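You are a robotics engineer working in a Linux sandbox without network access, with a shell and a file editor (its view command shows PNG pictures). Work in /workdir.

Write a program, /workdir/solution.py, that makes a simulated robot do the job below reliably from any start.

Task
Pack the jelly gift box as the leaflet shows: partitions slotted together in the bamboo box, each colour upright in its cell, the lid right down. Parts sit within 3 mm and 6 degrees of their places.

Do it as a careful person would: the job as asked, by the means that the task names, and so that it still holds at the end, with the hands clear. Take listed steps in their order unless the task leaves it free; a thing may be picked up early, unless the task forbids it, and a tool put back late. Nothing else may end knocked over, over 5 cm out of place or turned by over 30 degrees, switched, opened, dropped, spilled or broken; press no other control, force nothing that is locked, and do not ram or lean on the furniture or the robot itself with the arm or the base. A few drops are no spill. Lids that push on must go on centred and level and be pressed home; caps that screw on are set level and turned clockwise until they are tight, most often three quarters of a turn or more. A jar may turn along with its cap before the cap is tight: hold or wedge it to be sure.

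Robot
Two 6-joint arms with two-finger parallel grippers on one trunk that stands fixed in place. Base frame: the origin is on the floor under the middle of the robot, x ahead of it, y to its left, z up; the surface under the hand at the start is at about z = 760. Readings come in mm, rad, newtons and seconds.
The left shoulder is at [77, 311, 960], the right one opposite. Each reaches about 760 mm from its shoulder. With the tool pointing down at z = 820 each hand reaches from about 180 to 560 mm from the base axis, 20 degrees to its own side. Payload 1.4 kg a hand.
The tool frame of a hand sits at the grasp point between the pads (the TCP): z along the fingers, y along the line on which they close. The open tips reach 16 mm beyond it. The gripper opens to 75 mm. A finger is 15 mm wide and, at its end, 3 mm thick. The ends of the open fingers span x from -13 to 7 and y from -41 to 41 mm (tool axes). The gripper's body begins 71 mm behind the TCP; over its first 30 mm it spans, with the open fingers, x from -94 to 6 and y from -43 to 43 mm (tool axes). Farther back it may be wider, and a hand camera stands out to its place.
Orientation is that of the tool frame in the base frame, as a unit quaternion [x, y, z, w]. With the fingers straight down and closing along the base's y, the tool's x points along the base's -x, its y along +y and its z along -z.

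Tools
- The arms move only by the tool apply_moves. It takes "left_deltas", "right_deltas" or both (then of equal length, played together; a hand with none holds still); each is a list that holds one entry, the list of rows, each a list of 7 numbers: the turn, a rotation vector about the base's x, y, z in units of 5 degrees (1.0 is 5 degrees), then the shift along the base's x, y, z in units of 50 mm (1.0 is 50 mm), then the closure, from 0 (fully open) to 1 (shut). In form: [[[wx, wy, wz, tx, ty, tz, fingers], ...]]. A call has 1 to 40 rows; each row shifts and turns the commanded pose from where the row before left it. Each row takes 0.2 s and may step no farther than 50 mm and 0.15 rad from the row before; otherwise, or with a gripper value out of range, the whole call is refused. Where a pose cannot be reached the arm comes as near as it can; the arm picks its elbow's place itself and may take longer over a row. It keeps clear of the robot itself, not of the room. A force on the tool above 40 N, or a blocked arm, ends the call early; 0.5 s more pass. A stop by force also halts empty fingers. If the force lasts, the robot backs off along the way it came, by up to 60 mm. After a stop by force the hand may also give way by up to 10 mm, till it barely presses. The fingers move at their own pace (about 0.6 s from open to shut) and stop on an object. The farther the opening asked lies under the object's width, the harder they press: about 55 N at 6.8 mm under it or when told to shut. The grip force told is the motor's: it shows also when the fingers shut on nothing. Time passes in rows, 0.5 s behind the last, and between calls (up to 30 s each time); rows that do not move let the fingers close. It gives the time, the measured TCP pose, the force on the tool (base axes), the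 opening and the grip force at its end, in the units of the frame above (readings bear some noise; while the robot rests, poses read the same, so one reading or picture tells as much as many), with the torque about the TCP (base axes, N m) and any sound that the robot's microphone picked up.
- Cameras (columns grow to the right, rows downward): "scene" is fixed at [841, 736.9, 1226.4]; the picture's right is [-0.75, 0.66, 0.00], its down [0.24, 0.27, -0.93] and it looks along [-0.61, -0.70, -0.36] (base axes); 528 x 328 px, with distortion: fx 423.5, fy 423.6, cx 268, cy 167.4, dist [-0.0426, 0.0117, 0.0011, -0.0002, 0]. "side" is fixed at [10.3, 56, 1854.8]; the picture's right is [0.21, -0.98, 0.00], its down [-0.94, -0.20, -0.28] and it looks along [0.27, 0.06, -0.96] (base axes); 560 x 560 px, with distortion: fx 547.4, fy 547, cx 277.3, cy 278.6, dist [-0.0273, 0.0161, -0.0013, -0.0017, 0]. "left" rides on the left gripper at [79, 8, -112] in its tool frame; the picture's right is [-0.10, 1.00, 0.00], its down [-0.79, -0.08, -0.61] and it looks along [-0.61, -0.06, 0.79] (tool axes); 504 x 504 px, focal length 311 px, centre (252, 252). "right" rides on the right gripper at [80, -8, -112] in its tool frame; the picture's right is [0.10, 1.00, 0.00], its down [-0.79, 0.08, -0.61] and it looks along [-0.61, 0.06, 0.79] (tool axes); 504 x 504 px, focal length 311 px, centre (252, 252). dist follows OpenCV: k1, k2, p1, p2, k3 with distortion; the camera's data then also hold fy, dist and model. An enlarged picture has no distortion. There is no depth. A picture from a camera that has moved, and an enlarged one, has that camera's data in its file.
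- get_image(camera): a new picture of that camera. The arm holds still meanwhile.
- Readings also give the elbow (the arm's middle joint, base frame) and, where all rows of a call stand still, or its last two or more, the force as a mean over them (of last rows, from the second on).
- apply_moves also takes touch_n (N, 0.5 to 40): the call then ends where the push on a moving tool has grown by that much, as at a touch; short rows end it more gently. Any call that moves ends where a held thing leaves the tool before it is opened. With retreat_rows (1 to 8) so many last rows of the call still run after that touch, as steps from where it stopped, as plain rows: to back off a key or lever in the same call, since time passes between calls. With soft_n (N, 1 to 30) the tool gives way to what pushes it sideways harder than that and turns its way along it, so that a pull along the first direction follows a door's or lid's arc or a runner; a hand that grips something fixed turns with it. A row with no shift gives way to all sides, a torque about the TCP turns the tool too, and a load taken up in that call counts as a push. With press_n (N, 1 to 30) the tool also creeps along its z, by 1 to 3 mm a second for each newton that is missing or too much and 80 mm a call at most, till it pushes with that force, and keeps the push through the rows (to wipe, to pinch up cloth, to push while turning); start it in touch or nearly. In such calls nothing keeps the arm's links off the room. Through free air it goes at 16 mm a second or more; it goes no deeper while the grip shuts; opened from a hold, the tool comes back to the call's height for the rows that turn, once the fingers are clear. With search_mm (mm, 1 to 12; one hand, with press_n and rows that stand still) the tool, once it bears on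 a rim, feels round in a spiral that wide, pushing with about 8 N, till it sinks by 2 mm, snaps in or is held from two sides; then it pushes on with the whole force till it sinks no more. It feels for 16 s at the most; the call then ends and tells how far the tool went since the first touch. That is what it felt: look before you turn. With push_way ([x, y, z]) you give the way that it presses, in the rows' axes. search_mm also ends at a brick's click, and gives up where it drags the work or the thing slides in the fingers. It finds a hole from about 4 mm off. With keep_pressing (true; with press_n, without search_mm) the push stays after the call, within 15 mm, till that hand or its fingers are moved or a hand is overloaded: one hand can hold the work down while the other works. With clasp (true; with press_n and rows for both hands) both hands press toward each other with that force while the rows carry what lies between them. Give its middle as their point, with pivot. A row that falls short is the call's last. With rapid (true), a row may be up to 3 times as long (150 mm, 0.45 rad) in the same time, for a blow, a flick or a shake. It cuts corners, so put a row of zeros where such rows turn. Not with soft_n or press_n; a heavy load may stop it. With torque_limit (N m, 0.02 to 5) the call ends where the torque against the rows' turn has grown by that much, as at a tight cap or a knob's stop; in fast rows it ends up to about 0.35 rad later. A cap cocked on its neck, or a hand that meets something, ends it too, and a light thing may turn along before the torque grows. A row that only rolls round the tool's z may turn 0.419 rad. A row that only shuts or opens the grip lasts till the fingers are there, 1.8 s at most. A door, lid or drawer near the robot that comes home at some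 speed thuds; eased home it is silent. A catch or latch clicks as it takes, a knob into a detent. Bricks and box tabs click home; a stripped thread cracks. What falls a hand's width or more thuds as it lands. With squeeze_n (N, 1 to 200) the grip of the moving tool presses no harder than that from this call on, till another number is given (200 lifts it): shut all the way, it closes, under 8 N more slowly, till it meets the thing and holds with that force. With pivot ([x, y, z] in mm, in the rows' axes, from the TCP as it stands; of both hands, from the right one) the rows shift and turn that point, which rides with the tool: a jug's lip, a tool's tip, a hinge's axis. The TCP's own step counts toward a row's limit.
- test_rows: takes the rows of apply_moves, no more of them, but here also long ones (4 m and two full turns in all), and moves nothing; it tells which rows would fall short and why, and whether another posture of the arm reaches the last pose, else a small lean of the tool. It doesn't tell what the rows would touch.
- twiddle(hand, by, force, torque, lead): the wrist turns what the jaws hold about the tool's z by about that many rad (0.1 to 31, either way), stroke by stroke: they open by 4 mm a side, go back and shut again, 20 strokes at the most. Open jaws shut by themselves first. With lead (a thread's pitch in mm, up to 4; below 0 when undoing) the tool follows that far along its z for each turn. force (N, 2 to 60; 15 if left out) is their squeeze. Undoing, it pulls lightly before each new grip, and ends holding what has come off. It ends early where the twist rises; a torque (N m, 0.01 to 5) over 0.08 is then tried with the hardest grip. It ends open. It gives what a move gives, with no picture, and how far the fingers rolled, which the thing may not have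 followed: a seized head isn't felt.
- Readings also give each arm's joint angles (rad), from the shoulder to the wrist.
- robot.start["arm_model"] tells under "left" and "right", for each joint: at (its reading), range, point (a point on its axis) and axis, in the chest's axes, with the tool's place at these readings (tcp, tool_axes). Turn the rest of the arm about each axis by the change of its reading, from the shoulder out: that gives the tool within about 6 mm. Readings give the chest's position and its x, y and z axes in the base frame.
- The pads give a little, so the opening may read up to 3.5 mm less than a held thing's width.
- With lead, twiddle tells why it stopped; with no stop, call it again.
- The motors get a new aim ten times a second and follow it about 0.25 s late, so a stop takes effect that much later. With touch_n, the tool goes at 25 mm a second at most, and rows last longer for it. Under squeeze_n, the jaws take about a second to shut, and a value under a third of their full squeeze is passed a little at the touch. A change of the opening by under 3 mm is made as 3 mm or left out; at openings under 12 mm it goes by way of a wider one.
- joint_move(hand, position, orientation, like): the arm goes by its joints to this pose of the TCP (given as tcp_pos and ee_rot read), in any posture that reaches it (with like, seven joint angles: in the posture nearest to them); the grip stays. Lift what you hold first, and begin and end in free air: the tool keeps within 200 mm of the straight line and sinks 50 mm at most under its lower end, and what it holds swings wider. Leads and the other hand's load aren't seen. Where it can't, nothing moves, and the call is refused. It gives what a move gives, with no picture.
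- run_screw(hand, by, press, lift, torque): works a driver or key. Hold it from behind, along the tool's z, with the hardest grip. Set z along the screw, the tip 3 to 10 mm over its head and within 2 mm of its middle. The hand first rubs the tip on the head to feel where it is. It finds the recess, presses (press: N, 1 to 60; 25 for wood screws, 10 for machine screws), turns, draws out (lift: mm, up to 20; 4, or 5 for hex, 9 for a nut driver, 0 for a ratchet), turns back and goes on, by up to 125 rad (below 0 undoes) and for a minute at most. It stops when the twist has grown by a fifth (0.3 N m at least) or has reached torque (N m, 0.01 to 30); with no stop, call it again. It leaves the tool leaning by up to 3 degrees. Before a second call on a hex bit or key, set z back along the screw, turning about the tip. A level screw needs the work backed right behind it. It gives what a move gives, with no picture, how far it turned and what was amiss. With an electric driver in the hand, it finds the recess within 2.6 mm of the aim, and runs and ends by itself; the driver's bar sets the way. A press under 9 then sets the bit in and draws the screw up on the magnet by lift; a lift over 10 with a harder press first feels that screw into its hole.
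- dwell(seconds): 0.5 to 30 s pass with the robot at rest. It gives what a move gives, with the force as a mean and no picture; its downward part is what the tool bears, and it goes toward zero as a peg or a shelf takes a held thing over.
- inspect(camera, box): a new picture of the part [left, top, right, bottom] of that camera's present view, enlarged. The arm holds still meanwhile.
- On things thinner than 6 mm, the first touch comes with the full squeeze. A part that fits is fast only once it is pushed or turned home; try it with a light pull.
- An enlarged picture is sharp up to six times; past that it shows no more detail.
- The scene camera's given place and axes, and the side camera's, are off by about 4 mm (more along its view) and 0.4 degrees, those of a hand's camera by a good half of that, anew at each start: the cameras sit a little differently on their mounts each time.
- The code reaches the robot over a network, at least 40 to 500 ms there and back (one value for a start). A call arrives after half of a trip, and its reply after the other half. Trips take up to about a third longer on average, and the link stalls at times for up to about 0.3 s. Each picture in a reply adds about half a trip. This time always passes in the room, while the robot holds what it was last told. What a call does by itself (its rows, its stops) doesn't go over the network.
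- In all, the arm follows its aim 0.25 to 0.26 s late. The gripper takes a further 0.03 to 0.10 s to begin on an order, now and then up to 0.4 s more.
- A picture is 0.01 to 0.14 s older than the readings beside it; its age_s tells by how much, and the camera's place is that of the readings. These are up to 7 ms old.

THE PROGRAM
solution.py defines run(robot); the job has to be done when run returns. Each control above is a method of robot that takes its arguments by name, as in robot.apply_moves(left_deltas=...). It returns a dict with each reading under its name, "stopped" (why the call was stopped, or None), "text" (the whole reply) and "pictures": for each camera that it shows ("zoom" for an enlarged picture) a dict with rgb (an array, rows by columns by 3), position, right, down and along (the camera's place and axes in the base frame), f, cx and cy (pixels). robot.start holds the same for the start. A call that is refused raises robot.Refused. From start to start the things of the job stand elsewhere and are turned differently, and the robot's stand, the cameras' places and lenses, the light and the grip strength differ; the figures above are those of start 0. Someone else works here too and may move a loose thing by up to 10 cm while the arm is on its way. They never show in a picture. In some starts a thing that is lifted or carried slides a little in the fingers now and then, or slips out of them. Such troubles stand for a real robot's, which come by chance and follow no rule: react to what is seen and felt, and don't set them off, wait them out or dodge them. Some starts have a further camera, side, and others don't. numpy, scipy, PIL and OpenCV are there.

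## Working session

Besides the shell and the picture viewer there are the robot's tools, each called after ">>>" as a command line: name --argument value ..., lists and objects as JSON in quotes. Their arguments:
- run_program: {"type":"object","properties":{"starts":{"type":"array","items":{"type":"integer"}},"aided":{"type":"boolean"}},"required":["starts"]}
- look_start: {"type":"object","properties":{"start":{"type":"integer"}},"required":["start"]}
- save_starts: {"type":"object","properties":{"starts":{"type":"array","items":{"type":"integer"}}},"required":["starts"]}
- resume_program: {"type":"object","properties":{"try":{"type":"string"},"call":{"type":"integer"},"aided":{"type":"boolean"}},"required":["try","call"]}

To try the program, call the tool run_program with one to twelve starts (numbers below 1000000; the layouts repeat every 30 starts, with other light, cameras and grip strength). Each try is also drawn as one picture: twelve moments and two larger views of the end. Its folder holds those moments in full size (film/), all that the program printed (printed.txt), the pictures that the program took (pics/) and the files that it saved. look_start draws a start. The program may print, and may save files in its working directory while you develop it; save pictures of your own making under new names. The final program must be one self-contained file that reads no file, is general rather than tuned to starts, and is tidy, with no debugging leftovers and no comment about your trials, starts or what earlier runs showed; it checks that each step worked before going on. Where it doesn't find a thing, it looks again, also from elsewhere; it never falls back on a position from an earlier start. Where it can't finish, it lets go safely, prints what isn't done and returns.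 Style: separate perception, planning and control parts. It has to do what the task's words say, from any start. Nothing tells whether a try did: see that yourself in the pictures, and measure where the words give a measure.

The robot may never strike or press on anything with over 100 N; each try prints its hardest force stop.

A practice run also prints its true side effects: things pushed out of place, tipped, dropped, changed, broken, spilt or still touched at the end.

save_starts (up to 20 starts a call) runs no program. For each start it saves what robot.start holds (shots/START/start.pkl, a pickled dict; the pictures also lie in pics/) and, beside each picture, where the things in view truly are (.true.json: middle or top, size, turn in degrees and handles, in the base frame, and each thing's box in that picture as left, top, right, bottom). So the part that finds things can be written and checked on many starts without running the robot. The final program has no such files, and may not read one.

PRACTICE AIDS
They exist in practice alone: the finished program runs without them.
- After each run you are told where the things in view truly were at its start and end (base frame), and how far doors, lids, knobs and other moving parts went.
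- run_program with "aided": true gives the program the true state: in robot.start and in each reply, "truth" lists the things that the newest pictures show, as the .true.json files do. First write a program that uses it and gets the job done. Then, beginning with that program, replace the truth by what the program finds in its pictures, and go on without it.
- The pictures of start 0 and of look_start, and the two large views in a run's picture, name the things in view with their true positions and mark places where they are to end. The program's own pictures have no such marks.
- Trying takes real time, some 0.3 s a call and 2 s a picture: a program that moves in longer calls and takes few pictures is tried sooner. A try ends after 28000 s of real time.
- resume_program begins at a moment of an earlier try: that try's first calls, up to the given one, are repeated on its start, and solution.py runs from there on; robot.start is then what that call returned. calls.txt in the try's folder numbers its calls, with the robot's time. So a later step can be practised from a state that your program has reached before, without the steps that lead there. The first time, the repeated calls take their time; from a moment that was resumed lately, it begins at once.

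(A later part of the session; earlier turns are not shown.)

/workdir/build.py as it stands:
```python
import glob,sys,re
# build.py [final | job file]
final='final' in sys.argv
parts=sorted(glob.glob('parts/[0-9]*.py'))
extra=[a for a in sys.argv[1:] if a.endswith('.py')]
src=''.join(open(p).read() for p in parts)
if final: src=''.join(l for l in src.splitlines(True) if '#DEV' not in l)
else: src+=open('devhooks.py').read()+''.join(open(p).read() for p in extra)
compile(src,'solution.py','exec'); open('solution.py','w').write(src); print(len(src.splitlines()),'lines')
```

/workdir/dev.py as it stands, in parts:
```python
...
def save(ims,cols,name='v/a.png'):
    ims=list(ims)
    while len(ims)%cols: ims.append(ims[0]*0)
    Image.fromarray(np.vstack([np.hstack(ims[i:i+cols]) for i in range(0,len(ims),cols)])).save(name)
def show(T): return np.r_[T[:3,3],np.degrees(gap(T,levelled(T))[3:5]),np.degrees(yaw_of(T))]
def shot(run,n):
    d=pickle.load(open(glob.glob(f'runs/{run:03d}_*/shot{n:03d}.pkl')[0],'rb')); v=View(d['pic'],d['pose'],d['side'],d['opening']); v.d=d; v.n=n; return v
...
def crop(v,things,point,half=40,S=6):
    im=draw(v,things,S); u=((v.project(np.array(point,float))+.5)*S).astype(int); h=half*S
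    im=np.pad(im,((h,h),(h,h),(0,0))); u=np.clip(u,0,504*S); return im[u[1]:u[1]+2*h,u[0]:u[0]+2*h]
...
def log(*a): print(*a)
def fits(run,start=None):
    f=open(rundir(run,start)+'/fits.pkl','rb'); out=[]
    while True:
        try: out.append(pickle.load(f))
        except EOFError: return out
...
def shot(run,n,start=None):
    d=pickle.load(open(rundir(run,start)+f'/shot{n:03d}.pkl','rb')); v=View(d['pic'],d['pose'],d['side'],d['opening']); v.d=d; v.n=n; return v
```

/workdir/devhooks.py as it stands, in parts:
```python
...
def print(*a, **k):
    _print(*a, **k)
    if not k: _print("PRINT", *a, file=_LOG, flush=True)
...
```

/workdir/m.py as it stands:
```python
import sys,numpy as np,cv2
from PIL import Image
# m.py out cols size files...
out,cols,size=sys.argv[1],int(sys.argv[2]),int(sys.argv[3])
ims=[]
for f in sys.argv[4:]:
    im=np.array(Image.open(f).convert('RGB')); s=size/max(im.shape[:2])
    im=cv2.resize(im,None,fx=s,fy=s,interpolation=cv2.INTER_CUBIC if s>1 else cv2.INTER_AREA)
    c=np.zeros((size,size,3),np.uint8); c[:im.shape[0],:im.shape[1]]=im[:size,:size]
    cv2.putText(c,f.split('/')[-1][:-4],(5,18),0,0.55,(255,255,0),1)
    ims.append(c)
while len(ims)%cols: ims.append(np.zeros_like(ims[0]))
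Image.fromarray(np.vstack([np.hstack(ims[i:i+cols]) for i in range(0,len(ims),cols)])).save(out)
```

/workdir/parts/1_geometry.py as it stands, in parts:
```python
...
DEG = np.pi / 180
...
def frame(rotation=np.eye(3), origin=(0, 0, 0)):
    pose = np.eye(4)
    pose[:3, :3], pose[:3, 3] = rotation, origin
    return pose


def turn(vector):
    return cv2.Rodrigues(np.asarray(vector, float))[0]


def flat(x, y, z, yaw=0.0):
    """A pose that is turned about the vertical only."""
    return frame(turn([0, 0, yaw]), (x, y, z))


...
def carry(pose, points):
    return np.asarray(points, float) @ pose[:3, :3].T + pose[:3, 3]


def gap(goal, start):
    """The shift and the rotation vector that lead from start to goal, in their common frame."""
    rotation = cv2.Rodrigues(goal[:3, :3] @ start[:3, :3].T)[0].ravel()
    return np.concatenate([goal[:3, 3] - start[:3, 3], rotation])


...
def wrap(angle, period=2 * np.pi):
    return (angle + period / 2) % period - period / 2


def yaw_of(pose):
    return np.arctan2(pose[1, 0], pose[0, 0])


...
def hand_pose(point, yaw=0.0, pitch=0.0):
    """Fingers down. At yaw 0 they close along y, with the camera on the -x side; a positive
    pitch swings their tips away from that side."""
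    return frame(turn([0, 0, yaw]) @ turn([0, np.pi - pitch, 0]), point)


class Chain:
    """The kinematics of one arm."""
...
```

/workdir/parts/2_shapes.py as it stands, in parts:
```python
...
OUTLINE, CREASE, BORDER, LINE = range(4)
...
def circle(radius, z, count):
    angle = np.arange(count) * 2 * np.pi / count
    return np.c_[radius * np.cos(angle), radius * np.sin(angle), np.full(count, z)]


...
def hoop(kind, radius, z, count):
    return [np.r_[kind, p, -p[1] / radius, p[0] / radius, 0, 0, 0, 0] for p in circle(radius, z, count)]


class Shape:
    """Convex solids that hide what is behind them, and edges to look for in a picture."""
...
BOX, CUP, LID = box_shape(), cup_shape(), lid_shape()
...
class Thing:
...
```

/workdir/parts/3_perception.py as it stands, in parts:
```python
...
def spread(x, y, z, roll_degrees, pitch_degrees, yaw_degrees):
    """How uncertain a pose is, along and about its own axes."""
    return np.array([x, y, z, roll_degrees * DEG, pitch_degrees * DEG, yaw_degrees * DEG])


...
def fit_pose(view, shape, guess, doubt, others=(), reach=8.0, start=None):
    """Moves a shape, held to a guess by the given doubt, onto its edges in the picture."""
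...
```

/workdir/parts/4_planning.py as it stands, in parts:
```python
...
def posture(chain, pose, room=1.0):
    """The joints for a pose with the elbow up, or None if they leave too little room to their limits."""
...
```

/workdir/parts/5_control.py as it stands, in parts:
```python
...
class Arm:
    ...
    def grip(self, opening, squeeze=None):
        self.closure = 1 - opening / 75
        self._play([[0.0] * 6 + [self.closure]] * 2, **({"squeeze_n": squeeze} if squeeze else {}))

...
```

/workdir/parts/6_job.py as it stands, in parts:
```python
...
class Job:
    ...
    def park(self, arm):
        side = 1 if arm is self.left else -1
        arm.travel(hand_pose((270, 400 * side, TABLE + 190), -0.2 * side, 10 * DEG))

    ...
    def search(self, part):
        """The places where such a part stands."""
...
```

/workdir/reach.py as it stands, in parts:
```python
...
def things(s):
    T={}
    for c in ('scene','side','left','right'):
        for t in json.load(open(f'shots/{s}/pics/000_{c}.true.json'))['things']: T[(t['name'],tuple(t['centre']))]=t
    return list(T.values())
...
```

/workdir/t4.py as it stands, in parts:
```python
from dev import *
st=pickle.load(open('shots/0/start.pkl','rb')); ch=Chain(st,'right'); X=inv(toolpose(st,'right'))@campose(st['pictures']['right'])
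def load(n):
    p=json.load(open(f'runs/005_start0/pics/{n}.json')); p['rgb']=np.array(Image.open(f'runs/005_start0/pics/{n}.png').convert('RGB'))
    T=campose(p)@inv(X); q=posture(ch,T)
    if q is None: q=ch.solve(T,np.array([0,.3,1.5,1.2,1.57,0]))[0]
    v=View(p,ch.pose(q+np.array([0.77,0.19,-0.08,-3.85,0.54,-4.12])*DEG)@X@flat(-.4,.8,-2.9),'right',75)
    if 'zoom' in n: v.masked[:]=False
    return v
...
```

```bash
cd /workdir && head -c 500 runs/018_start0/printed.txt; echo; python - <<'E'
import pickle,re
out=pickle.load(open('runs/018_start0/out.pkl','rb'))
k=None
for o in out:
    if o[:3]!=k: k=o[:3]; print('\n',k,end=' ')
    t=o[6]; m=re.findall(r'(\d+) mm',t)
    print(o[3:5],'' if o[5] else 'X','ok' if t.startswith('every') else m[:1],end=' | ')
print()
for t in list({re.sub(r'[\d.]+','#',o[6]):o[6] for o in out}.values())[:6]: print(t)
from dev import *
st=pickle.load(open('shots/0/start.pkl','rb')); c=Chain(st,'left'); print(c.points,c.limits)
E
```

```text
{'stopped': None, 'text': 'every row is in reach', 'every row is in reach': '', 'truth': [{'name': 'bamboo box', 'centre': [400.0, 0.0, 773.0], 'size': [230.0, 126.0, 27.0], 'yaw': -90.0, 'tilt': 0, 'foot_top_z': [760.0, 787.0]}, {'name': 'jelly cup', 'centre': [242.0, 333.0, 783.0], 'size': [35.0, 35.0, 38.0], 'yaw': -86.0, 'tilt': 0, 'foot_top_z': [764.0, 802.0]}, {'name': 'jelly cup', 'centre': [246.0, 266.0, 783.0], 'size': [35.0, 35.0, 38.0], 'yaw': -46.0, 'tilt': 0, 'foot_top_z': [764.0, 8

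 ('left', 170, 0) (0, 0)  ['0'] | (0, 15)  ['0'] | (0, 30) X ['0'] | (45, 0)  ['0'] | (45, 15)  ['0'] | (90, 0) X ['0'] | (90, 15) X ['0'] | 
 ('left', 170, -100) (0, 0)  ['0'] | (0, 15)  ['0'] | (0, 30) X ['0'] | (45, 0)  ['0'] | (45, 15)  ['0'] | (90, 0)  ['0'] | (90, 15)  ['0'] | 
 ('left', 200, 0) (0, 0)  ['0'] | (0, 15)  ['0'] | (0, 30) X ['0'] | (45, 0)  ['0'] | (45, 15)  ['0'] | (90, 0) X ['0'] | (90, 15) X ['0'] | 
 ('left', 200, -100) (0, 0)  ['0'] | (0, 15)  ['0'] | (0, 30) X ['0'] | (45, 0)  ['0'] | (45, 15)  ['0'] | (90, 0)  ['0'] | (90, 15)  ['0'] | 
 ('left', 230, 0) (0, 0)  ok | (0, 15)  ['0'] | (0, 30) X ['0'] | (45, 0)  ok | (45, 15)  ['0'] | (90, 0) X ok | (90, 15) X ok | 
 ('left', 230, -100) (0, 0)  ok | (0, 15)  ok | (0, 30)  ['0'] | (45, 0)  ok | (45, 15)  ['0'] | (90, 0)  ok | (90, 15)  ok | 
 ('left', 260, 0) (0, 0)  ok | (0, 15)  ok | (0, 30)  ['0'] | (45, 0)  ok | (45, 15)  ok | (90, 0) X ok | (90, 15) X ok | 
 ('left', 260, -100) (0, 0)  ok | (0, 15)  ok | (0, 30)  ['0'] | (45, 0)  ok | (45, 15)  ok | (90, 0)  ok | (90, 15)  ok | 
 ('left', 290, 0) (0, 0)  ok | (0, 15)  ok | (0, 30)  ['0'] | (45, 0)  ok | (45, 15)  ok | (90, 0) X ok | (90, 15) X ok | 
 ('left', 290, -100) (0, 0)  ok | (0, 15)  ok | (0, 30)  ['0'] | (45, 0)  ok | (45, 15)  ok | (90, 0)  ok | (90, 15)  ok | 
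 ('right', 170, 0) (0, 0)  ['0'] | (0, 15)  ['0'] | (0, 30) X ['0'] | (45, 0)  ['0'] | (45, 15)  ['0'] | (90, 0)  ['0'] | (90, 15)  ['0'] | 
 ('right', 200, 0) (0, 0)  ['0'] | (0, 15)  ['0'] | (0, 30) X ['0'] | (45, 0)  ['0'] | (45, 15)  ['0'] | (90, 0)  ['0'] | (90, 15)  ['0'] | 
 ('right', 230, 0) (0, 0)  ok | (0, 15)  ['0'] | (0, 30) X ['0'] | (45, 0)  ok | (45, 15)  ok | (90, 0)  ok | (90, 15)  ok | 
 ('right', 260, 0) (0, 0)  ok | (0, 15)  ok | (0, 30)  ['0'] | (45, 0)  ok | (45, 15)  ok | (90, 0)  ok | (90, 15)  ok | 
 ('right', 290, 0) (0, 0)  ok | (0, 15)  ok | (0, 30)  ['0'] | (45, 0)  ok | (45, 15)  ok | (90, 0)  ok | (90, 15)  ok | 
left hand would fall short: row 1 (row 1: the arm would meet the robot's body; short by 146.0 mm and 0.733 rad; no clear posture reaches the last pose from here)
left hand would fall short: row 1 (row 1: the arm would meet the robot's body; short by 67.0 mm and 0.122 rad; no clear posture reaches the last pose from here; it does with the tool turned by [-0.227, 0.14, 0.0] rad about the base axes)
left hand would fall short: row 1 (row 1: the arm would meet the robot's body; short by 6.0 mm and 0.017 rad; no clear posture reaches the last pose from here; it does with the tool turned by [-0.209, 0.087, -0.14] rad about the base axes)
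left hand would fall short: row 1 (row 1: the arm would meet the robot's body; short by 123.0 mm and 0.262 rad; another posture of the arm reaches the last pose)
every row is in reach
left hand would fall short: row 1 (row 1: the arm would meet the robot's body; short by 45.0 mm and 0.07 rad; no clear posture reaches the last pose from here; it does with the tool turned by [-0.244, -0.017, -0.07] rad about the base axes)
[[  60.   300.   919.3]
 [  76.7  311.   960.2]
 [  97.1  324.4 1223.1]
 [ 304.6  461.1 1266.5]
 [ 338.2  483.3 1192.9]
 [ 305.5  461.7 1157.2]] [[-2.58  3.02]
 [-1.54  2.06]
 [ 0.03  3.05]
 [-1.54  1.54]
 [ 0.03  3.11]
 [-2.06  2.06]]
```

```bash
cd /workdir && python - <<'E'
from reach import things
import pickle
for s in range(20):
    T=things(s); st=pickle.load(open(f'shots/{s}/start.pkl','rb'))
    g=lambda n:[t for t in T if t['name']==n]
    sh=min(g('short partition'),key=lambda t:t['centre'][0]); cu=min(g('jelly cup'),key=lambda t:t['centre'][0]); l=g('clear lid')[0]
    print(s,'short',sh['centre'][:2],sh['yaw'],'cup',cu['centre'][:2],'lid',l['centre'],l['yaw'],l['tilt'],'board',g('partition board')[0]['centre'][:2],st['chest position'])
E
cat > g3.py <<'E'
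def run(robot):
    j=Job(robot); L,R=j.left,j.right
    j.park(L); j.park(R)
    rng=np.random.default_rng(0); out=[]
    for i in range(520):
        arm=(L,R)[i%2]; s=1 if arm is L else -1
        p=np.array([400,s*rng.uniform(60,430),rng.choice([rng.uniform(780,880),rng.uniform(780,1000)])])
        yaw=rng.uniform(-100,100)*DEG; pitch=rng.uniform(-20,35)*DEG
        g=hand_pose(p,yaw,pitch); e=flat(-300,0,0)@g
        if posture(arm.chain,g) is None: continue
        rows=[np.r_[st[3:]/(5*DEG),st[:3]/50,0].tolist() for st in (gap(g,arm.command),gap(e,g))]
        out.append((arm.side,g,robot.test_rows(**{arm.side+'_deltas':[rows]})['text']))
    pickle.dump(out,open('out.pkl','wb'))
E
python build.py g3.py
```

```text
0 short [225.0, -266.0] -87.0 cup [242.0, 333.0] lid [432.0, -255.0, 799.0] -87.0 0 board [354.0, -259.0] [0.0, 0.0, 960.2]
1 short [203.0, -315.0] -88.0 cup [251.0, 154.0] lid [480.0, -381.0, 798.0] -5.0 2 board [332.0, -310.0] [-0.0, 0.1, 960.0]
2 short [176.0, -370.0] -90.0 cup [211.0, 86.0] lid [383.0, -370.0, 799.0] -90.0 0 board [305.0, -370.0] [-0.1, -0.2, 959.9]
3 short [329.0, -266.0] -90.0 cup [364.0, 344.0] lid [536.0, -267.0, 799.0] -90.0 0 board [458.0, -267.0] [0.0, -0.0, 960.0]
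4 short [276.0, -320.0] -90.0 cup [296.0, 146.0] lid [483.0, -320.0, 799.0] -90.0 0 board [405.0, -320.0] [0.1, -0.0, 959.9]
5 short [358.0, -369.0] -89.0 cup [417.0, 153.0] lid [612.0, -426.0, 799.0] -174.0 0 board [487.0, -367.0] [-0.0, -0.0, 960.0]
6 short [375.0, -223.0] -91.0 cup [407.0, 393.0] lid [582.0, -225.0, 799.0] -91.0 0 board [504.0, -224.0] [0.1, 0.1, 960.0]
7 short [326.0, -270.0] -90.0 cup [370.0, 327.0] lid [537.0, -252.0, 799.0] 85.0 0 board [455.0, -270.0] [-0.0, -0.2, 960.1]
1216 linesTraceback (most recent call last):
  File "<stdin>", line 7, in <module>
IndexError: list index out of range
```

>>> run_program --starts '[0]' --aided true

```text
start 0: the program ran to its end; ended at 76 s after 457 calls; force stops 0; side effects: none; picture: runs/019_start0/film.png
truly, at the start (base frame, mm): bamboo box middle [400.0, 0.0, 773.0], turned -90.0 degrees; jelly cup middle [242.0, 333.0, 783.0], turned -86.0 degrees; jelly cup middle [246.0, 266.0, 783.0], turned -46.0 degrees; jelly cup middle [251.0, 199.0, 783.0], turned -6.0 degrees; jelly cup middle [304.0, 354.0, 783.0], turned 145.0 degrees; jelly cup middle [318.0, 204.0, 783.0], turned 114.0 degrees; jelly cup middle [375.0, 342.0, 783.0], turned 154.0 degrees; jelly cup middle [380.0, 275.0, 783.0], turned -166.0 degrees; jelly cup middle [391.0, 194.0, 783.0], turned 62.0 degrees; long partition middle [327.0, -261.0, 777.0], turned -87.0 degrees; short partition middle [225.0, -266.0, 777.0], turned -87.0 degrees; short partition middle [259.0, -264.0, 777.0], turned -87.0 degrees; short partition middle [293.0, -263.0, 777.0], turned -87.0 degrees; clear lid middle [432.0, -255.0, 799.0], turned -87.0 degrees; partition board middle [354.0, -259.0, 767.0], turned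 -87.0 degrees; blue jelly cup middle [313.0, 270.0, 783.0], turned 74.0 degrees
truly, at the end (base frame, mm): bamboo box middle [400.0, 0.0, 773.0], turned -90.0 degrees; jelly cup middle [242.0, 333.0, 783.0], turned -86.0 degrees; jelly cup middle [246.0, 266.0, 783.0], turned -46.0 degrees; jelly cup middle [251.0, 199.0, 783.0], turned -6.0 degrees; jelly cup middle [304.0, 354.0, 783.0], turned 145.0 degrees; jelly cup middle [318.0, 204.0, 783.0], turned 114.0 degrees; jelly cup middle [375.0, 342.0, 783.0], turned 154.0 degrees; jelly cup middle [380.0, 275.0, 783.0], turned -166.0 degrees; jelly cup middle [391.0, 194.0, 783.0], turned 62.0 degrees; long partition middle [327.0, -261.0, 777.0], turned -87.0 degrees; short partition middle [225.0, -266.0, 777.0], turned -87.0 degrees; short partition middle [259.0, -264.0, 777.0], turned -87.0 degrees; short partition middle [293.0, -263.0, 777.0], turned -87.0 degrees; clear lid middle [432.0, -255.0, 799.0], turned -87.0 degrees; blue jelly cup middle [313.0, 270.0, 783.0], turned 74.0 degrees; jelly tray middle [313.0, 270.0, 766.0], turned -86.0 degrees
```

```bash
cd /workdir && cat > an8.py <<'E'
from dev import *
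import re
out=pickle.load(open('runs/019_start0/out.pkl','rb')); st=pickle.load(open('shots/0/start.pkl','rb')); C={s:Chain(st,s) for s in('left','right')}
import collections
print(collections.Counter(re.sub(r'-?[\d.]+','#',o[2]).split(';')[0][-70:] for o in out))
D=[]
for side,g,t in out:
    m=re.search(r"row 2 \(row 2: the arm would meet the robot's body; short by ([\d.]+) mm and ([\d.]+) rad",t)
    if m and 'row 1' not in t:
        T=flat(-300+float(m[1]),0,0)@g
        D.append((side,T,float(m[2])))
print(len(D))
pickle.dump(D,open('body.pkl','wb'))
rows=[]
for side,T,r in D:
    yaw=wrap(yaw_of(T)+np.pi)/DEG; pitch=np.arcsin(-T[2,0])/DEG
    cam=carry(T,[79,8 if side=='left' else -8,-112]); wr=carry(T,[0,0,-150])
    rows.append(np.r_[T[:3,3],yaw,pitch,cam,r*100])
rows=np.array(rows); rows=rows[np.argsort(rows[:,2])]
np.set_printoptions(precision=0)
print(rows[::9])
E
python an8.py
python - <<'E'
from reach import things
for s in range(8,20):
    T=things(s)
    g=lambda n:[t for t in T if t['name']==n]
    sh=min(g('short partition'),key=lambda t:t['centre'][0]); cu=min(g('jelly cup'),key=lambda t:t['centre'][0]); l=g('clear lid')[0]
    print(s,'short',sh['centre'][:2],sh['yaw'],'cup',cu['centre'][:2],'lid',l['centre'],l['yaw'],l['tilt'])
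E
```

```text
Counter({"nd would fall short: row # (row #: the arm would meet the robot's body": 400, 'every row is in reach': 30, 'ld fall short: row # (row #: joint # at its end (# is at the shoulder)': 23, 'fall short: row # (row #: joint #, # at its end (# is at the shoulder)': 2})
400
[[ 228. -197.  780.   78.   -2.  220. -272.  895.    0.]
 [ 211. -389.  782.  -41.    2.  144. -340.  891.    0.]
 [ 275. -131.  784.   44.   34.  188. -226.  832.    0.]
 [ 225. -328.  787.   67.   -1.  202. -402.  900.    0.]
 [ 224. -112.  788.  -71.   -7.  195.  -53.  909.    0.]
 [ 198. -200.  792.   25.    1.  128. -241.  903.    0.]
 [ 217. -170.  796.   65.  -18.  207. -211.  926.    0.]
 [ 243. -302.  798.   98.  -19.  256. -338.  930.    0.]
 [ 213.  245.  800.   12.   13.  112.  231.  892.    0.]
 [ 209.  134.  802.   48.   -9.  163.   94.  925.    0.]
 [ 224. -286.  805.  -68.   -1.  187. -217.  917.    0.]
 [ 198. -379.  807.   14.   15.   98. -411.  896.    0.]
 [ 234. -347.  810.  -62.   29.  169. -241.  870.    0.]
 [ 225.  391.  813.  -85.    9.  224.  488.  911.    0.]
 [ 209.  196.  815.   44.   -1.  149.  149.  929.    0.]
 [ 208.  251.  817.   33.   11.  120.  205.  912.    0.]
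 [ 206.   89.  820.  -18.   25.   96.  134.  889.    0.]
 [ 195.  375.  823.  -21.    7.  111.  416.  924.    0.]
 [ 197.  141.  826.  -35.   -6.  147.  185.  946.    0.]
 [ 195. -125.  829.   31.   -3.  137. -169.  945.    0.]
 [ 220.  205.  830.  -83.   26.  214.  325.  896.    0.]
 [ 221.  327.  833.   78.   31.  187.  206.  887.    0.]
 [ 212. -234.  835.  -89.   -2.  203. -160.  951.    0.]
 [ 218.  210.  837.   72.   19.  176.  107.  917.    0.]
 [ 183.  222.  839.   10.  -15.  135.  222.  967.    0.]
 [ 195. -203.  841.   32.  -15.  160. -234.  970.    0.]
 [ 183. -152.  844.  -11.  -12.  129. -149.  970.    0.]
 [ 245.  237.  846.  -24.   22.  143.  292.  919.    0.]
 [ 206.  376.  848.  -51.   17.  144.  465.  932.    0.]
 [ 208. -261.  852.  -65.   -2.  170. -196.  967.    0.]
 [ 208. -375.  855.   79.  -15.  207. -422.  984.    0.]
 [ 203. -365.  860.   58.   14.  154. -457.  950.    0.]
 [ 199.  154.  864.   49.   34.  109.   64.  914.    0.]
 [ 206.  371.  866.  -77.    9.  193.  466.  965.    0.]
 [ 223.  285.  868.   22.   31.  104.  245.  924.    0.]
 [ 206.  314.  872.  -90.   16.  215.  421.  958.    0.]
 [ 205.  166.  875.  -70.    5.  182.  252.  979.    0.]
 [ 147.  233.  877.  -81.   -9.  146.  293. 1001.    0.]
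 [ 135. -180.  884.   79.    5.  126. -268.  988.    0.]
 [ 153. -202.  900.  -26.   13.   57. -164.  991.    0.]
 [ 250.  367.  909.   43.   34.  151.  285.  958.    0.]
 [ 185.  324.  922.  -85.   -6.  188.  390. 1042.    0.]
 [ 137. -366.  937.  -60.   -2.   92. -305. 1052.    0.]
 [ 146. -218.  957.  -62.    1.  102. -150. 1068.    0.]
 [ 151. -351.  973.  -88.   -2.  141. -275. 1087.    0.]]
8 short [276.0, -220.0] -90.0 cup [314.0, 239.0] lid [483.0, -220.0, 799.0] -90.0 0
9 short [276.0, -320.0] -90.0 cup [320.0, 175.0] lid [483.0, -320.0, 799.0] -90.0 0
10 short [330.0, -267.0] -91.0 cup [356.0, 203.0] lid [537.0, -272.0, 799.0] -91.0 0
11 short [280.0, -424.0] -88.0 cup [292.0, 160.0] lid [487.0, -417.0, 799.0] -88.0 0
12 short [316.0, -264.0] -90.0 cup [352.0, 253.0] lid [604.0, -297.0, 799.0] 4.0 3
13 short [226.0, -370.0] -90.0 cup [245.0, 109.0] lid [433.0, -370.0, 799.0] -90.0 0
14 short [326.0, -370.0] -90.0 cup [369.0, 110.0] lid [533.0, -370.0, 799.0] -90.0 0
15 short [322.0, -204.0] -90.0 cup [362.0, 291.0] lid [583.0, -254.0, 799.0] -7.0 0
16 short [276.0, -402.0] -94.0 cup [300.0, 31.0] lid [483.0, -415.0, 799.0] -94.0 0
17 short [326.0, -220.0] -90.0 cup [361.0, 298.0] lid [533.0, -220.0, 799.0] -90.0 0
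18 short [375.0, -221.0] -89.0 cup [409.0, 377.0] lid [582.0, -219.0, 799.0] -89.0 0
19 short [227.0, -280.0] -89.0 cup [251.0, 329.0] lid [513.0, -298.0, 799.0] -176.0 3
```

```bash
cd /workdir && python m.py v/a.png 3 640 shots/2/pics/000_scene.png shots/2/pics/000_side.png shots/1/pics/000_scene.png; cat > g3.py <<'E'
import re
def run(robot):
    j=Job(robot); L,R=j.left,j.right
    j.park(L); j.park(R)
    def limit(arm,g):
        e=flat(-250,0,0)@g
        rows=[np.r_[st[3:]/(5*DEG),st[:3]/50,arm.closure].tolist() for st in (gap(g,arm.command),gap(e,g))]
        t=robot.test_rows(**{arm.side+'_deltas':[rows]})['text']
        m=re.search(r"row 2 \(row 2: the arm would meet the robot's body; short by ([\d.]+) mm",t)
        return int(g[0,3]-250+float(m[1])) if m and 'row 1' not in t else -1
    for op in (75,15):
        R.grip(op)
        for y,yaw in ((-352,90),(-388,-90),(-250,90)):
            print(op,y,yaw,[(pi,ro,limit(R,frame(turn([0,ro*DEG,0]))@flat(0,0,0)@hand_pose((0,0,0),yaw*DEG,pi*DEG)+np.c_[np.zeros((4,3)),[350,y,793,0]])) for pi in (-15,5,26) for ro in (0,10,20)])
        print(op,'z',[(z,limit(R,hand_pose((350,-352,z),90*DEG,5*DEG))) for z in range(770,920,10)])
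    rng=np.random.default_rng(1); out=[]
    L.grip(56)
    for i in range(300):
        arm=(L,R)[i%2]; s=1 if arm is L else -1
        p=np.array([350,s*rng.uniform(60,430),rng.choice([rng.uniform(780,880),rng.uniform(780,1000)])])
        g=hand_pose(p,rng.uniform(-100,100)*DEG,rng.uniform(-20,35)*DEG)
        if posture(arm.chain,g) is None: continue
        x=limit(arm,g)
        if x>0: g[0,3]=x; out.append((arm.side,g,arm.opening))
    pickle.dump(out,open('out.pkl','wb'))
E
python build.py g3.py
```

```text
1228 lines
```

View /workdir/v/a.png

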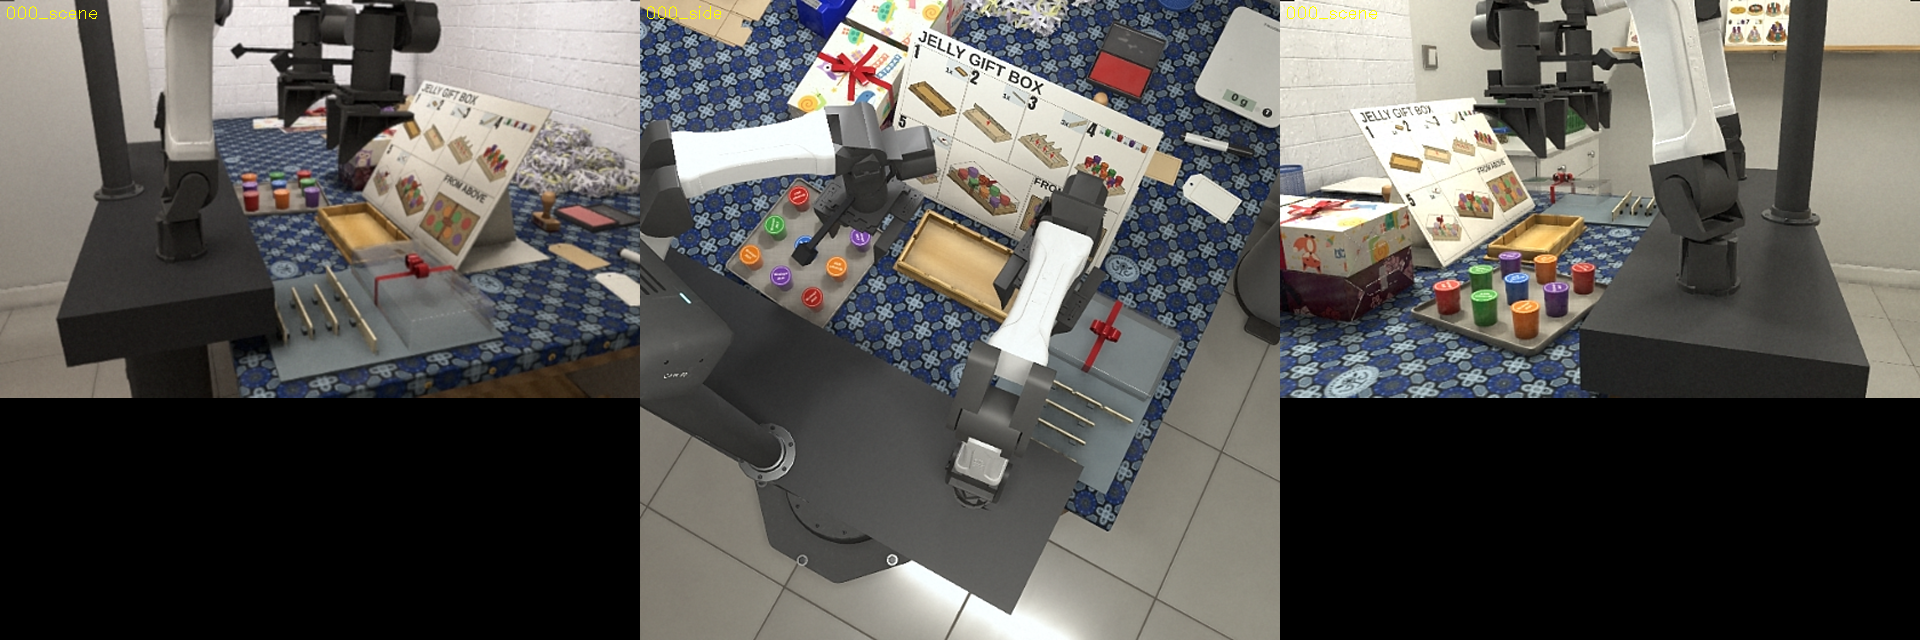

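>>> run_program --starts '[2]' --aided true

```text
start 2: the program ran to its end; ended at 76 s after 362 calls; force stops 0; side effects: none; picture: runs/020_start2/film.png
truly, at the start (base frame, mm): bamboo box middle [394.0, -111.0, 773.0], turned -90.0 degrees; jelly cup middle [227.0, 219.0, 783.0], turned -97.0 degrees; jelly cup middle [219.0, 153.0, 783.0], turned -57.0 degrees; jelly cup middle [211.0, 86.0, 783.0], turned -17.0 degrees; jelly cup middle [293.0, 212.0, 783.0], turned 23.0 degrees; jelly cup middle [278.0, 79.0, 783.0], turned 103.0 degrees; jelly cup middle [360.0, 204.0, 783.0], turned 143.0 degrees; jelly cup middle [352.0, 137.0, 783.0], turned -177.0 degrees; jelly cup middle [344.0, 71.0, 783.0], turned -137.0 degrees; long partition middle [278.0, -370.0, 777.0], turned -90.0 degrees; short partition middle [176.0, -370.0, 777.0], turned -90.0 degrees; short partition middle [210.0, -370.0, 777.0], turned -90.0 degrees; short partition middle [244.0, -370.0, 777.0], turned -90.0 degrees; clear lid middle [383.0, -370.0, 799.0], turned -90.0 degrees; blue jelly cup middle [285.0, 145.0, 783.0], turned 63.0 degrees; partition board middle [305.0, -370.0, 767.0], turned -90.0 degrees
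truly, at the end (base frame, mm): bamboo box middle [394.0, -111.0, 773.0], turned -90.0 degrees; jelly cup middle [227.0, 219.0, 783.0], turned -97.0 degrees; jelly cup middle [219.0, 153.0, 783.0], turned -57.0 degrees; jelly cup middle [211.0, 86.0, 783.0], turned -17.0 degrees; jelly cup middle [293.0, 212.0, 783.0], turned 23.0 degrees; jelly cup middle [278.0, 79.0, 783.0], turned 103.0 degrees; jelly cup middle [360.0, 204.0, 783.0], turned 143.0 degrees; jelly cup middle [352.0, 137.0, 783.0], turned -177.0 degrees; jelly cup middle [344.0, 71.0, 783.0], turned -137.0 degrees; long partition middle [278.0, -370.0, 777.0], turned -90.0 degrees; short partition middle [176.0, -370.0, 777.0], turned -90.0 degrees; short partition middle [210.0, -370.0, 777.0], turned -90.0 degrees; short partition middle [244.0, -370.0, 777.0], turned -90.0 degrees; clear lid middle [383.0, -370.0, 799.0], turned -90.0 degrees; partition board middle [305.0, -370.0, 767.0], turned -90.0 degrees; blue jelly cup middle [285.0, 145.0, 783.0], turned 63.0 degrees
75 -352 90 [(-15, 0, 228), (-15, 10, 221), (-15, 20, 215), (5, 0, 228), (5, 10, 218), (5, 20, 208), (26, 0, -1), (26, 10, 219), (26, 20, 208)]
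75 -388 -90 [(-15, 0, 227), (-15, 10, 217), (-15, 20, 206), (5, 0, 228), (5, 10, 217), (5, 20, 206), (26, 0, 228), (26, 10, 218), (26, 20, 207)]
75 -250 90 [(-15, 0, 228), (-15, 10, 221), (-15, 20, 215), (5, 0, 228), (5, 10, 218), (5, 20, 208), (26, 0, 228), (26, 10, 219), (26, 20, 208)]
75 z [(770, 228), (780, 228), (790, 228), (800, 228), (810, 224), (820, 220), (830, 216), (840, 213), (850, 209), (860, 208), (870, 205), (880, 195), (890, 195), (900, 193), (910, 192)]
15 -352 90 [(-15, 0, 208), (-15, 10, 200), (-15, 20, 190), (5, 0, 200), (5, 10, 188), (5, 20, 179), (26, 0, -1), (26, 10, -1), (26, 20, 180)]
15 -388 -90 [(-15, 0, 196), (-15, 10, 187), (-15, 20, 178), (5, 0, 196), (5, 10, 187), (5, 20, 176), (26, 0, 206), (26, 10, 186), (26, 20, 177)]
15 -250 90 [(-15, 0, 208), (-15, 10, 200), (-15, 20, 190), (5, 0, 200), (5, 10, 188), (5, 20, 179), (26, 0, 201), (26, 10, 190), (26, 20, 180)]
15 z [(770, 208), (780, 205), (790, 200), (800, 200), (810, 195), (820, 192), (830, 187), (840, 184), (850, 180), (860, 179), (870, 176), (880, 169), (890, 166), (900, 165), (910, 161)]
```

```bash
cd /workdir && cat > an9.py <<'E'
from dev import *
D=[(s,T,75.) for s,T,r in pickle.load(open('body.pkl','rb'))]+pickle.load(open('runs/020_start2/out.pkl','rb'))
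Ts=np.array([d[1] for d in D]); op=np.array([d[2] for d in D]); sg=np.array([1 if d[0]=='left' else -1 for d in D]); print(len(D))
def clear(p,each=False):
    X0,Z0,cx=p[:3]; out=[]
    sph=p[3:].reshape(-1,4)
    for i,(x,y,z,r) in enumerate(sph):
        for side in ((1,-1) if i<NS else (1,)):
            yy=side*(y+op/2*(i<NF)) if i<NS else sg*y
            P=np.einsum('nij,nj->ni',Ts[:,:3,:3],np.c_[x+0*op,yy+0*op,z+0*op])+Ts[:,:3,3]
            a,b=P[:,0]-X0,P[:,2]-Z0
            d=np.hypot(a.clip(0),b.clip(0))+np.minimum(np.maximum(a,b),0)
            d2=np.hypot(P[:,0]-60,np.abs(P[:,1])-300)-cx
            out+= [d-r,d2-r]
    return np.array(out) if each else np.min(out,0)
NF,NS=2,3
p0=np.array([155,850,50, -3,2,5,20, -10,10,-55,30, -30,30,-90,25, 79,8,-112,35, 0,0,-160,45.])
r=least_squares(lambda p:np.r_[clear(p),(p-p0)*.05],p0,loss='soft_l1',f_scale=2)
p=r.x; e=clear(p); print(p[:3],p[3:].reshape(-1,4)); print(np.percentile(e,[0,1,5,50,95,99,100]))
print(np.bincount(clear(p,True).argmin(0)))
np.set_printoptions(precision=0)
for i in np.argsort(-np.abs(e))[:14]:
    T=Ts[i]; print(T[:3,3],round(wrap(yaw_of(T)+np.pi)/DEG),round(np.arcsin(-T[2,0])/DEG),round(op[i]),round(e[i]),clear(p,True)[:,i].argmin())
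E
python an9.py
```

```text
632
[137.09 850.5   34.05] [[   6.05    4.16    2.28   30.78]
 [  -6.74    9.46  -51.38   46.99]
 [-252.58   66.78 -238.97   59.35]
 [ 113.64   10.23 -126.58   19.28]
 [ -64.76   79.43  -54.21    7.72]]
[-50.37 -31.78 -12.07  -0.03   8.36  17.37  43.82]
[105   1 109   1 133  16 110  31   0   0   0   0  34  86   3   3]
[ 139. -395.  938.] -54 6 15 -50 13
[ 203. -395.  950.] 100 -16 75 44 5
[ 153. -254.  931.] 22 -9 15 -43 13
[171. 239. 954.] -24 14 56 -38 13
[204. 324. 930.] 15 8 75 -38 13
[156. 417. 810.] 35 5 56 -36 4
[ 175. -403.  961.] -53 24 15 -34 13
[151. 422. 850.] 35 -9 75 -32 0
[173. 429. 815.] 51 4 75 -31 0
[ 217. -401.  957.] -35 30 75 -29 13
[ 145. -273.  964.] 56 29 75 -29 5
[ 139. -354.  942.] -26 -4 15 -27 13
[ 137. -366.  937.] -60 -2 75 -27 13
[ 148. -358.  914.] -48 -13 15 -27 13
```

```bash
cd /workdir && awk '/===== green cup 0/{c++} c==1&&/===== orange/{exit} c>=1' runs/017_start9/log.txt | grep -v "^stroke" | tail -n +8| cut -c1-130; python - <<'E'
from dev import *
import re
L=open('runs/017_start9/log.txt').read().split('=====')
F=fits(17,9)
for blk in L[5:13]:
    ns=[int(x) for x in re.findall(r'#(\d+) BOX',blk)]; n=ns[-1]-1
    low=re.findall(r'lowered (.*)',blk)[0]; lu=re.findall(r'line up (.*)',blk)[-1]; st=re.findall(r'seated (.*)',blk)[0]; held=re.findall(r'held (.*)',blk)
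    v=shot(17,n,9); v0=shot(17,n-1,9)
    cup=[f for f in F if f[0]==n-1 and f[1]=='CUP'][0][2]; box=[f for f in F if f[0]==n-1 and f[1]=='BOX'][0][2]
    g=v.d['tool']@inv(v0.d['tool'])@cup
    f=fit_pose(v,CUP,g,spread(2,2,2,1,2,.1)); b=fit_pose(v,BOX,box,spread(2,2,1,.3,.3,1),[Thing('c',CUP,f.pose)])
    after=[f for f in F if f[0]==n+1]
    print(blk.split('\n')[0],'held',held[0],held[-1]); print('   hover',show(inv(box)@cup).round(1),'pred',show(inv(box)@g).round(1),'seen',show(inv(b.pose)@f.pose).round(1)[:5],'after',show(inv(after[0][2])@after[1][2]).round(1)[:3])
E
```

```text
    #57 CUP [448.5 198.8 765.5  -0.   -0.1   0. ] 0.62 37 err [-10.5   3.8   1.5] yaw -173.0 tilt 0
    #58 CUP [388.7 269.4 761.4   0.    0.1  -5.2] 1.00 60 err [-6.2  3.3 -2.6] yaw 27.0 tilt 0
at grip [-0.2  1.2 -0. ]
gripped 33.0 [0.8 0.7 1.8]
    #59 CUP [392.  268.5 796.1   0.5  -0.1  -5.1] 1.00 38 err [-5.1  3.4 -1.9] yaw 27.0 tilt 0
held [ -6.3   0.2  39.5  -0.2 -25.2   0.1]
    #60 CUP [475.5 -72.8 820.8  -2.1  -2.  -42. ] 0.86 32 err [-2.2  2.   1.7] yaw -9.0 tilt 0
held [ -4.5   0.1  37.9  -0.  -22.5   0. ]
    #60 BOX [449.5 -44.4 760.5  -0.1   0.2 -90.5] 1.00 100 err [-2.4  2.6  1. ] yaw -91.0 tilt 0
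line up 15.2 [ 1.5 -1.7 55.3 -0.  -3.  -0.1]
    #61 CUP [474.5 -70.3 769.1   2.    1.9 -41.8] 1.00 38 err [-1.9  1.   0.1] yaw -9.0 tilt 3
held [ -6.5   0.2  39.6  -0.2 -25.    0.1]
    #61 BOX [448.9 -44.7 760.7  -0.1   0.1 -90.4] 0.99 104 err [-3.1  2.3  1.2] yaw -91.0 tilt 0
line up 1.2 [-0.6  0.3  3.4  0.3  2.7  0.1]
    #62 CUP [475.3 -70.5 772.7  -0.1  -0.2 -42. ] 1.00 38 err [-1.8  0.5 -0.3] yaw -10.0 tilt 0
held [ -6.8   0.2  39.8  -0.3 -24.9   0.2]
    #62 BOX [449.2 -44.7 760.5  -0.1   0.1 -90.4] 0.99 103 err [-2.8  2.3  1. ] yaw -91.0 tilt 0
line up 0.7 [-0.1  0.5  7.3  0.2 -0.3 -0.2]
lowered [ 1.  -0.8 -1.6 -0.8 -4.3 -0.6] [-2.4  3.   1.3]
    #64 BOX [449.8 -44.4 761.2  -0.   -0.1 -90.4] 1.00 97 err [-2.2  2.6  1.7] yaw -91.0 tilt 0
    #64 CUP [473.7 -68.3 766.2  -0.2  -0.2 -90.4] 1.00 60 err [-2.3  1.8  1.2] yaw -9.0 tilt 0
seated 3.1 0.2 [-2.3 -1.9 -0.1  0.1 -0.2 -0. ]
 red cup 0 held [ -8.1   0.   38.1   0.  -30.1  -0. ] [ -8.6   0.1  38.3   0.  -30.1  -0. ]
   hover [78.4 26.9 12.3  0.4 -0.1 44.5] pred [78.6 25.7  4.7  0.4 -0.1 45. ] seen [79.  26.2  4.6  0.4  0.1] after [78.1 25.3  5. ]
 purple cup 0 held [ -5.4   0.   39.4  -0.4 -25.6   0.2] [ -6.2   0.1  40.   -0.8 -25.4   0.4]
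   hover [ 77.3 -25.9   9.6   0.1   0.2  40.9] pred [ 79.1 -26.6   3.9   0.2  -0.3  41.1] seen [ 79.3 -26.    3.6   0.5  -0.3] after [ 77.  -27.5   4.9]
 green cup 0 held [ -6.3   0.2  39.5  -0.2 -25.2   0.1] [ -6.8   0.2  39.8  -0.3 -24.9   0.2]
   hover [25.6 26.3 12.3  0.3  0.  48.4] pred [24.9 24.4  4.2 -0.1  0.1 48.6] seen [24.9 25.1  4.2  0.1  0.2] after [23.7 24.1  4.9]
 orange cup 0 held [ -5.    0.1  42.6  -0.  -14.9   0. ] [ -5.5   0.1  43.1   0.  -14.6  -0. ]
   hover [ 25.6 -25.   10.4   0.3  -0.1  45. ] pred [ 26.3 -26.3   4.    0.2  -0.1  44.9] seen [ 26.4 -26.1   3.8   0.4  -0.2] after [ 25.  -27.3   5. ]
 orange cup 0 held [ -5.4   0.1  41.8  -0.2 -15.    0.1] [ -4.6   0.1  41.5  -0.5 -12.6   0.1]
   hover [-25.8  26.7  11.3   1.6  -1.   52.8] pred [-25.2  26.8   4.7   0.3  -0.1  53. ] seen [-24.9  27.2   4.2   0.3   0.1] after [-25.6  26.2   5. ]
 green cup 0 held [ -4.9   0.1  39.6  -0.1 -15.2   0. ] [ -5.9   0.2  40.5  -0.2 -14.8   0.1]
   hover [-26.  -26.7  10.7   0.1  -0.4  49.5] pred [-26.7 -26.8   3.9  -0.1   0.   49.2] seen [-26.7 -26.    3.5   0.2  -0.1] after [-28.2 -27.7   4.9]
 purple cup 0 held [ -5.4   0.2  40.6  -0.  -15.2   0. ] [ -5.9   0.2  41.1  -0.  -14.9   0. ]
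   hover [-78.6  26.7  10.8   0.   -0.3  57.7] pred [-77.9  25.7   3.9   0.2   0.1  57.8] seen [-77.8  26.1   3.9   0.4   0. ] after [-78.8  24.4   4.9]
 red cup 0 held [ -5.2   0.1  41.   -0.3 -15.1   0.1] [ -5.9   0.2  41.6  -0.5 -14.7   0.1]
   hover [-78.3 -25.8  10.    0.2  -0.3  54.4] pred [-77.7 -26.    4.    0.3   0.1  54.5] seen [-78.  -25.7   3.9   0.5   0.2] after [-79.1 -27.2   5. ]
```

```bash
cd /workdir && python - <<'E'
from dev import *
import re
for st in (9,0):
  F=fits(17,st)
  L=open(f'runs/017_start{st}/log.txt').read().split('=====')
  for blk in L[5:13]:
    if 'seated' not in blk: continue
    n=[int(x) for x in re.findall(r'#(\d+) BOX',blk)][-1]
    v=shot(17,n,st); box,cup=[f[2] for f in F if f[0]==n]
    o=[]
    for r in (15.3,15.15,15.0):
        sh=Shape([np.vstack([circle(14.5, 0, 16), circle(16, 36, 16)])],hoop(LINE,r,38,60),face='white')
        f=fit_pose(v,sh,cup,spread(5,5,8,.3,.3,.1),reach=3); o.append((inv(box)@f.pose)[2,3]-5)
    print(st,n,np.round(o,1),end=' | ')
print()
F=fits(17,9)
ims=[]
for n in (60,61,62):
    v=shot(17,n,9); c=[f[2] for f in F if f[0]==n and f[1]=='CUP'][0]; ims.append(crop(v,[(CUP,c)],carry(c,[0,0,25]),65,4))
for n in (106,109,111):
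    v=shot(17,n,9); c=[f[2] for f in F if f[0]==n and f[1]=='LID'][0]; ims.append(cv2.resize(crop(v,[(LID,c)],carry(c,[0,-20,45]),130,3),(520,520)))
save(ims,3)
E
```

```text
9 48 [0.1 1.3 2.4] | 9 56 [-0.2  1.   2.2] | 9 64 [-0.1  1.1  2.3] | 9 71 [0.1 1.5 2.9] | 9 79 [-0.1  1.3  2.7] | 9 89 [-0.1  1.5  3.2] | 9 96 [-0.2  1.4  3.1] | 9 103 [-0.1  1.6  3.2] | 0 47 [-0.2  1.2  2.7] | 0 55 [0.  1.5 2.9] | 0 62 [-0.2  1.2  2.7] | 0 73 [-0.3  1.3  2.9] | 
```

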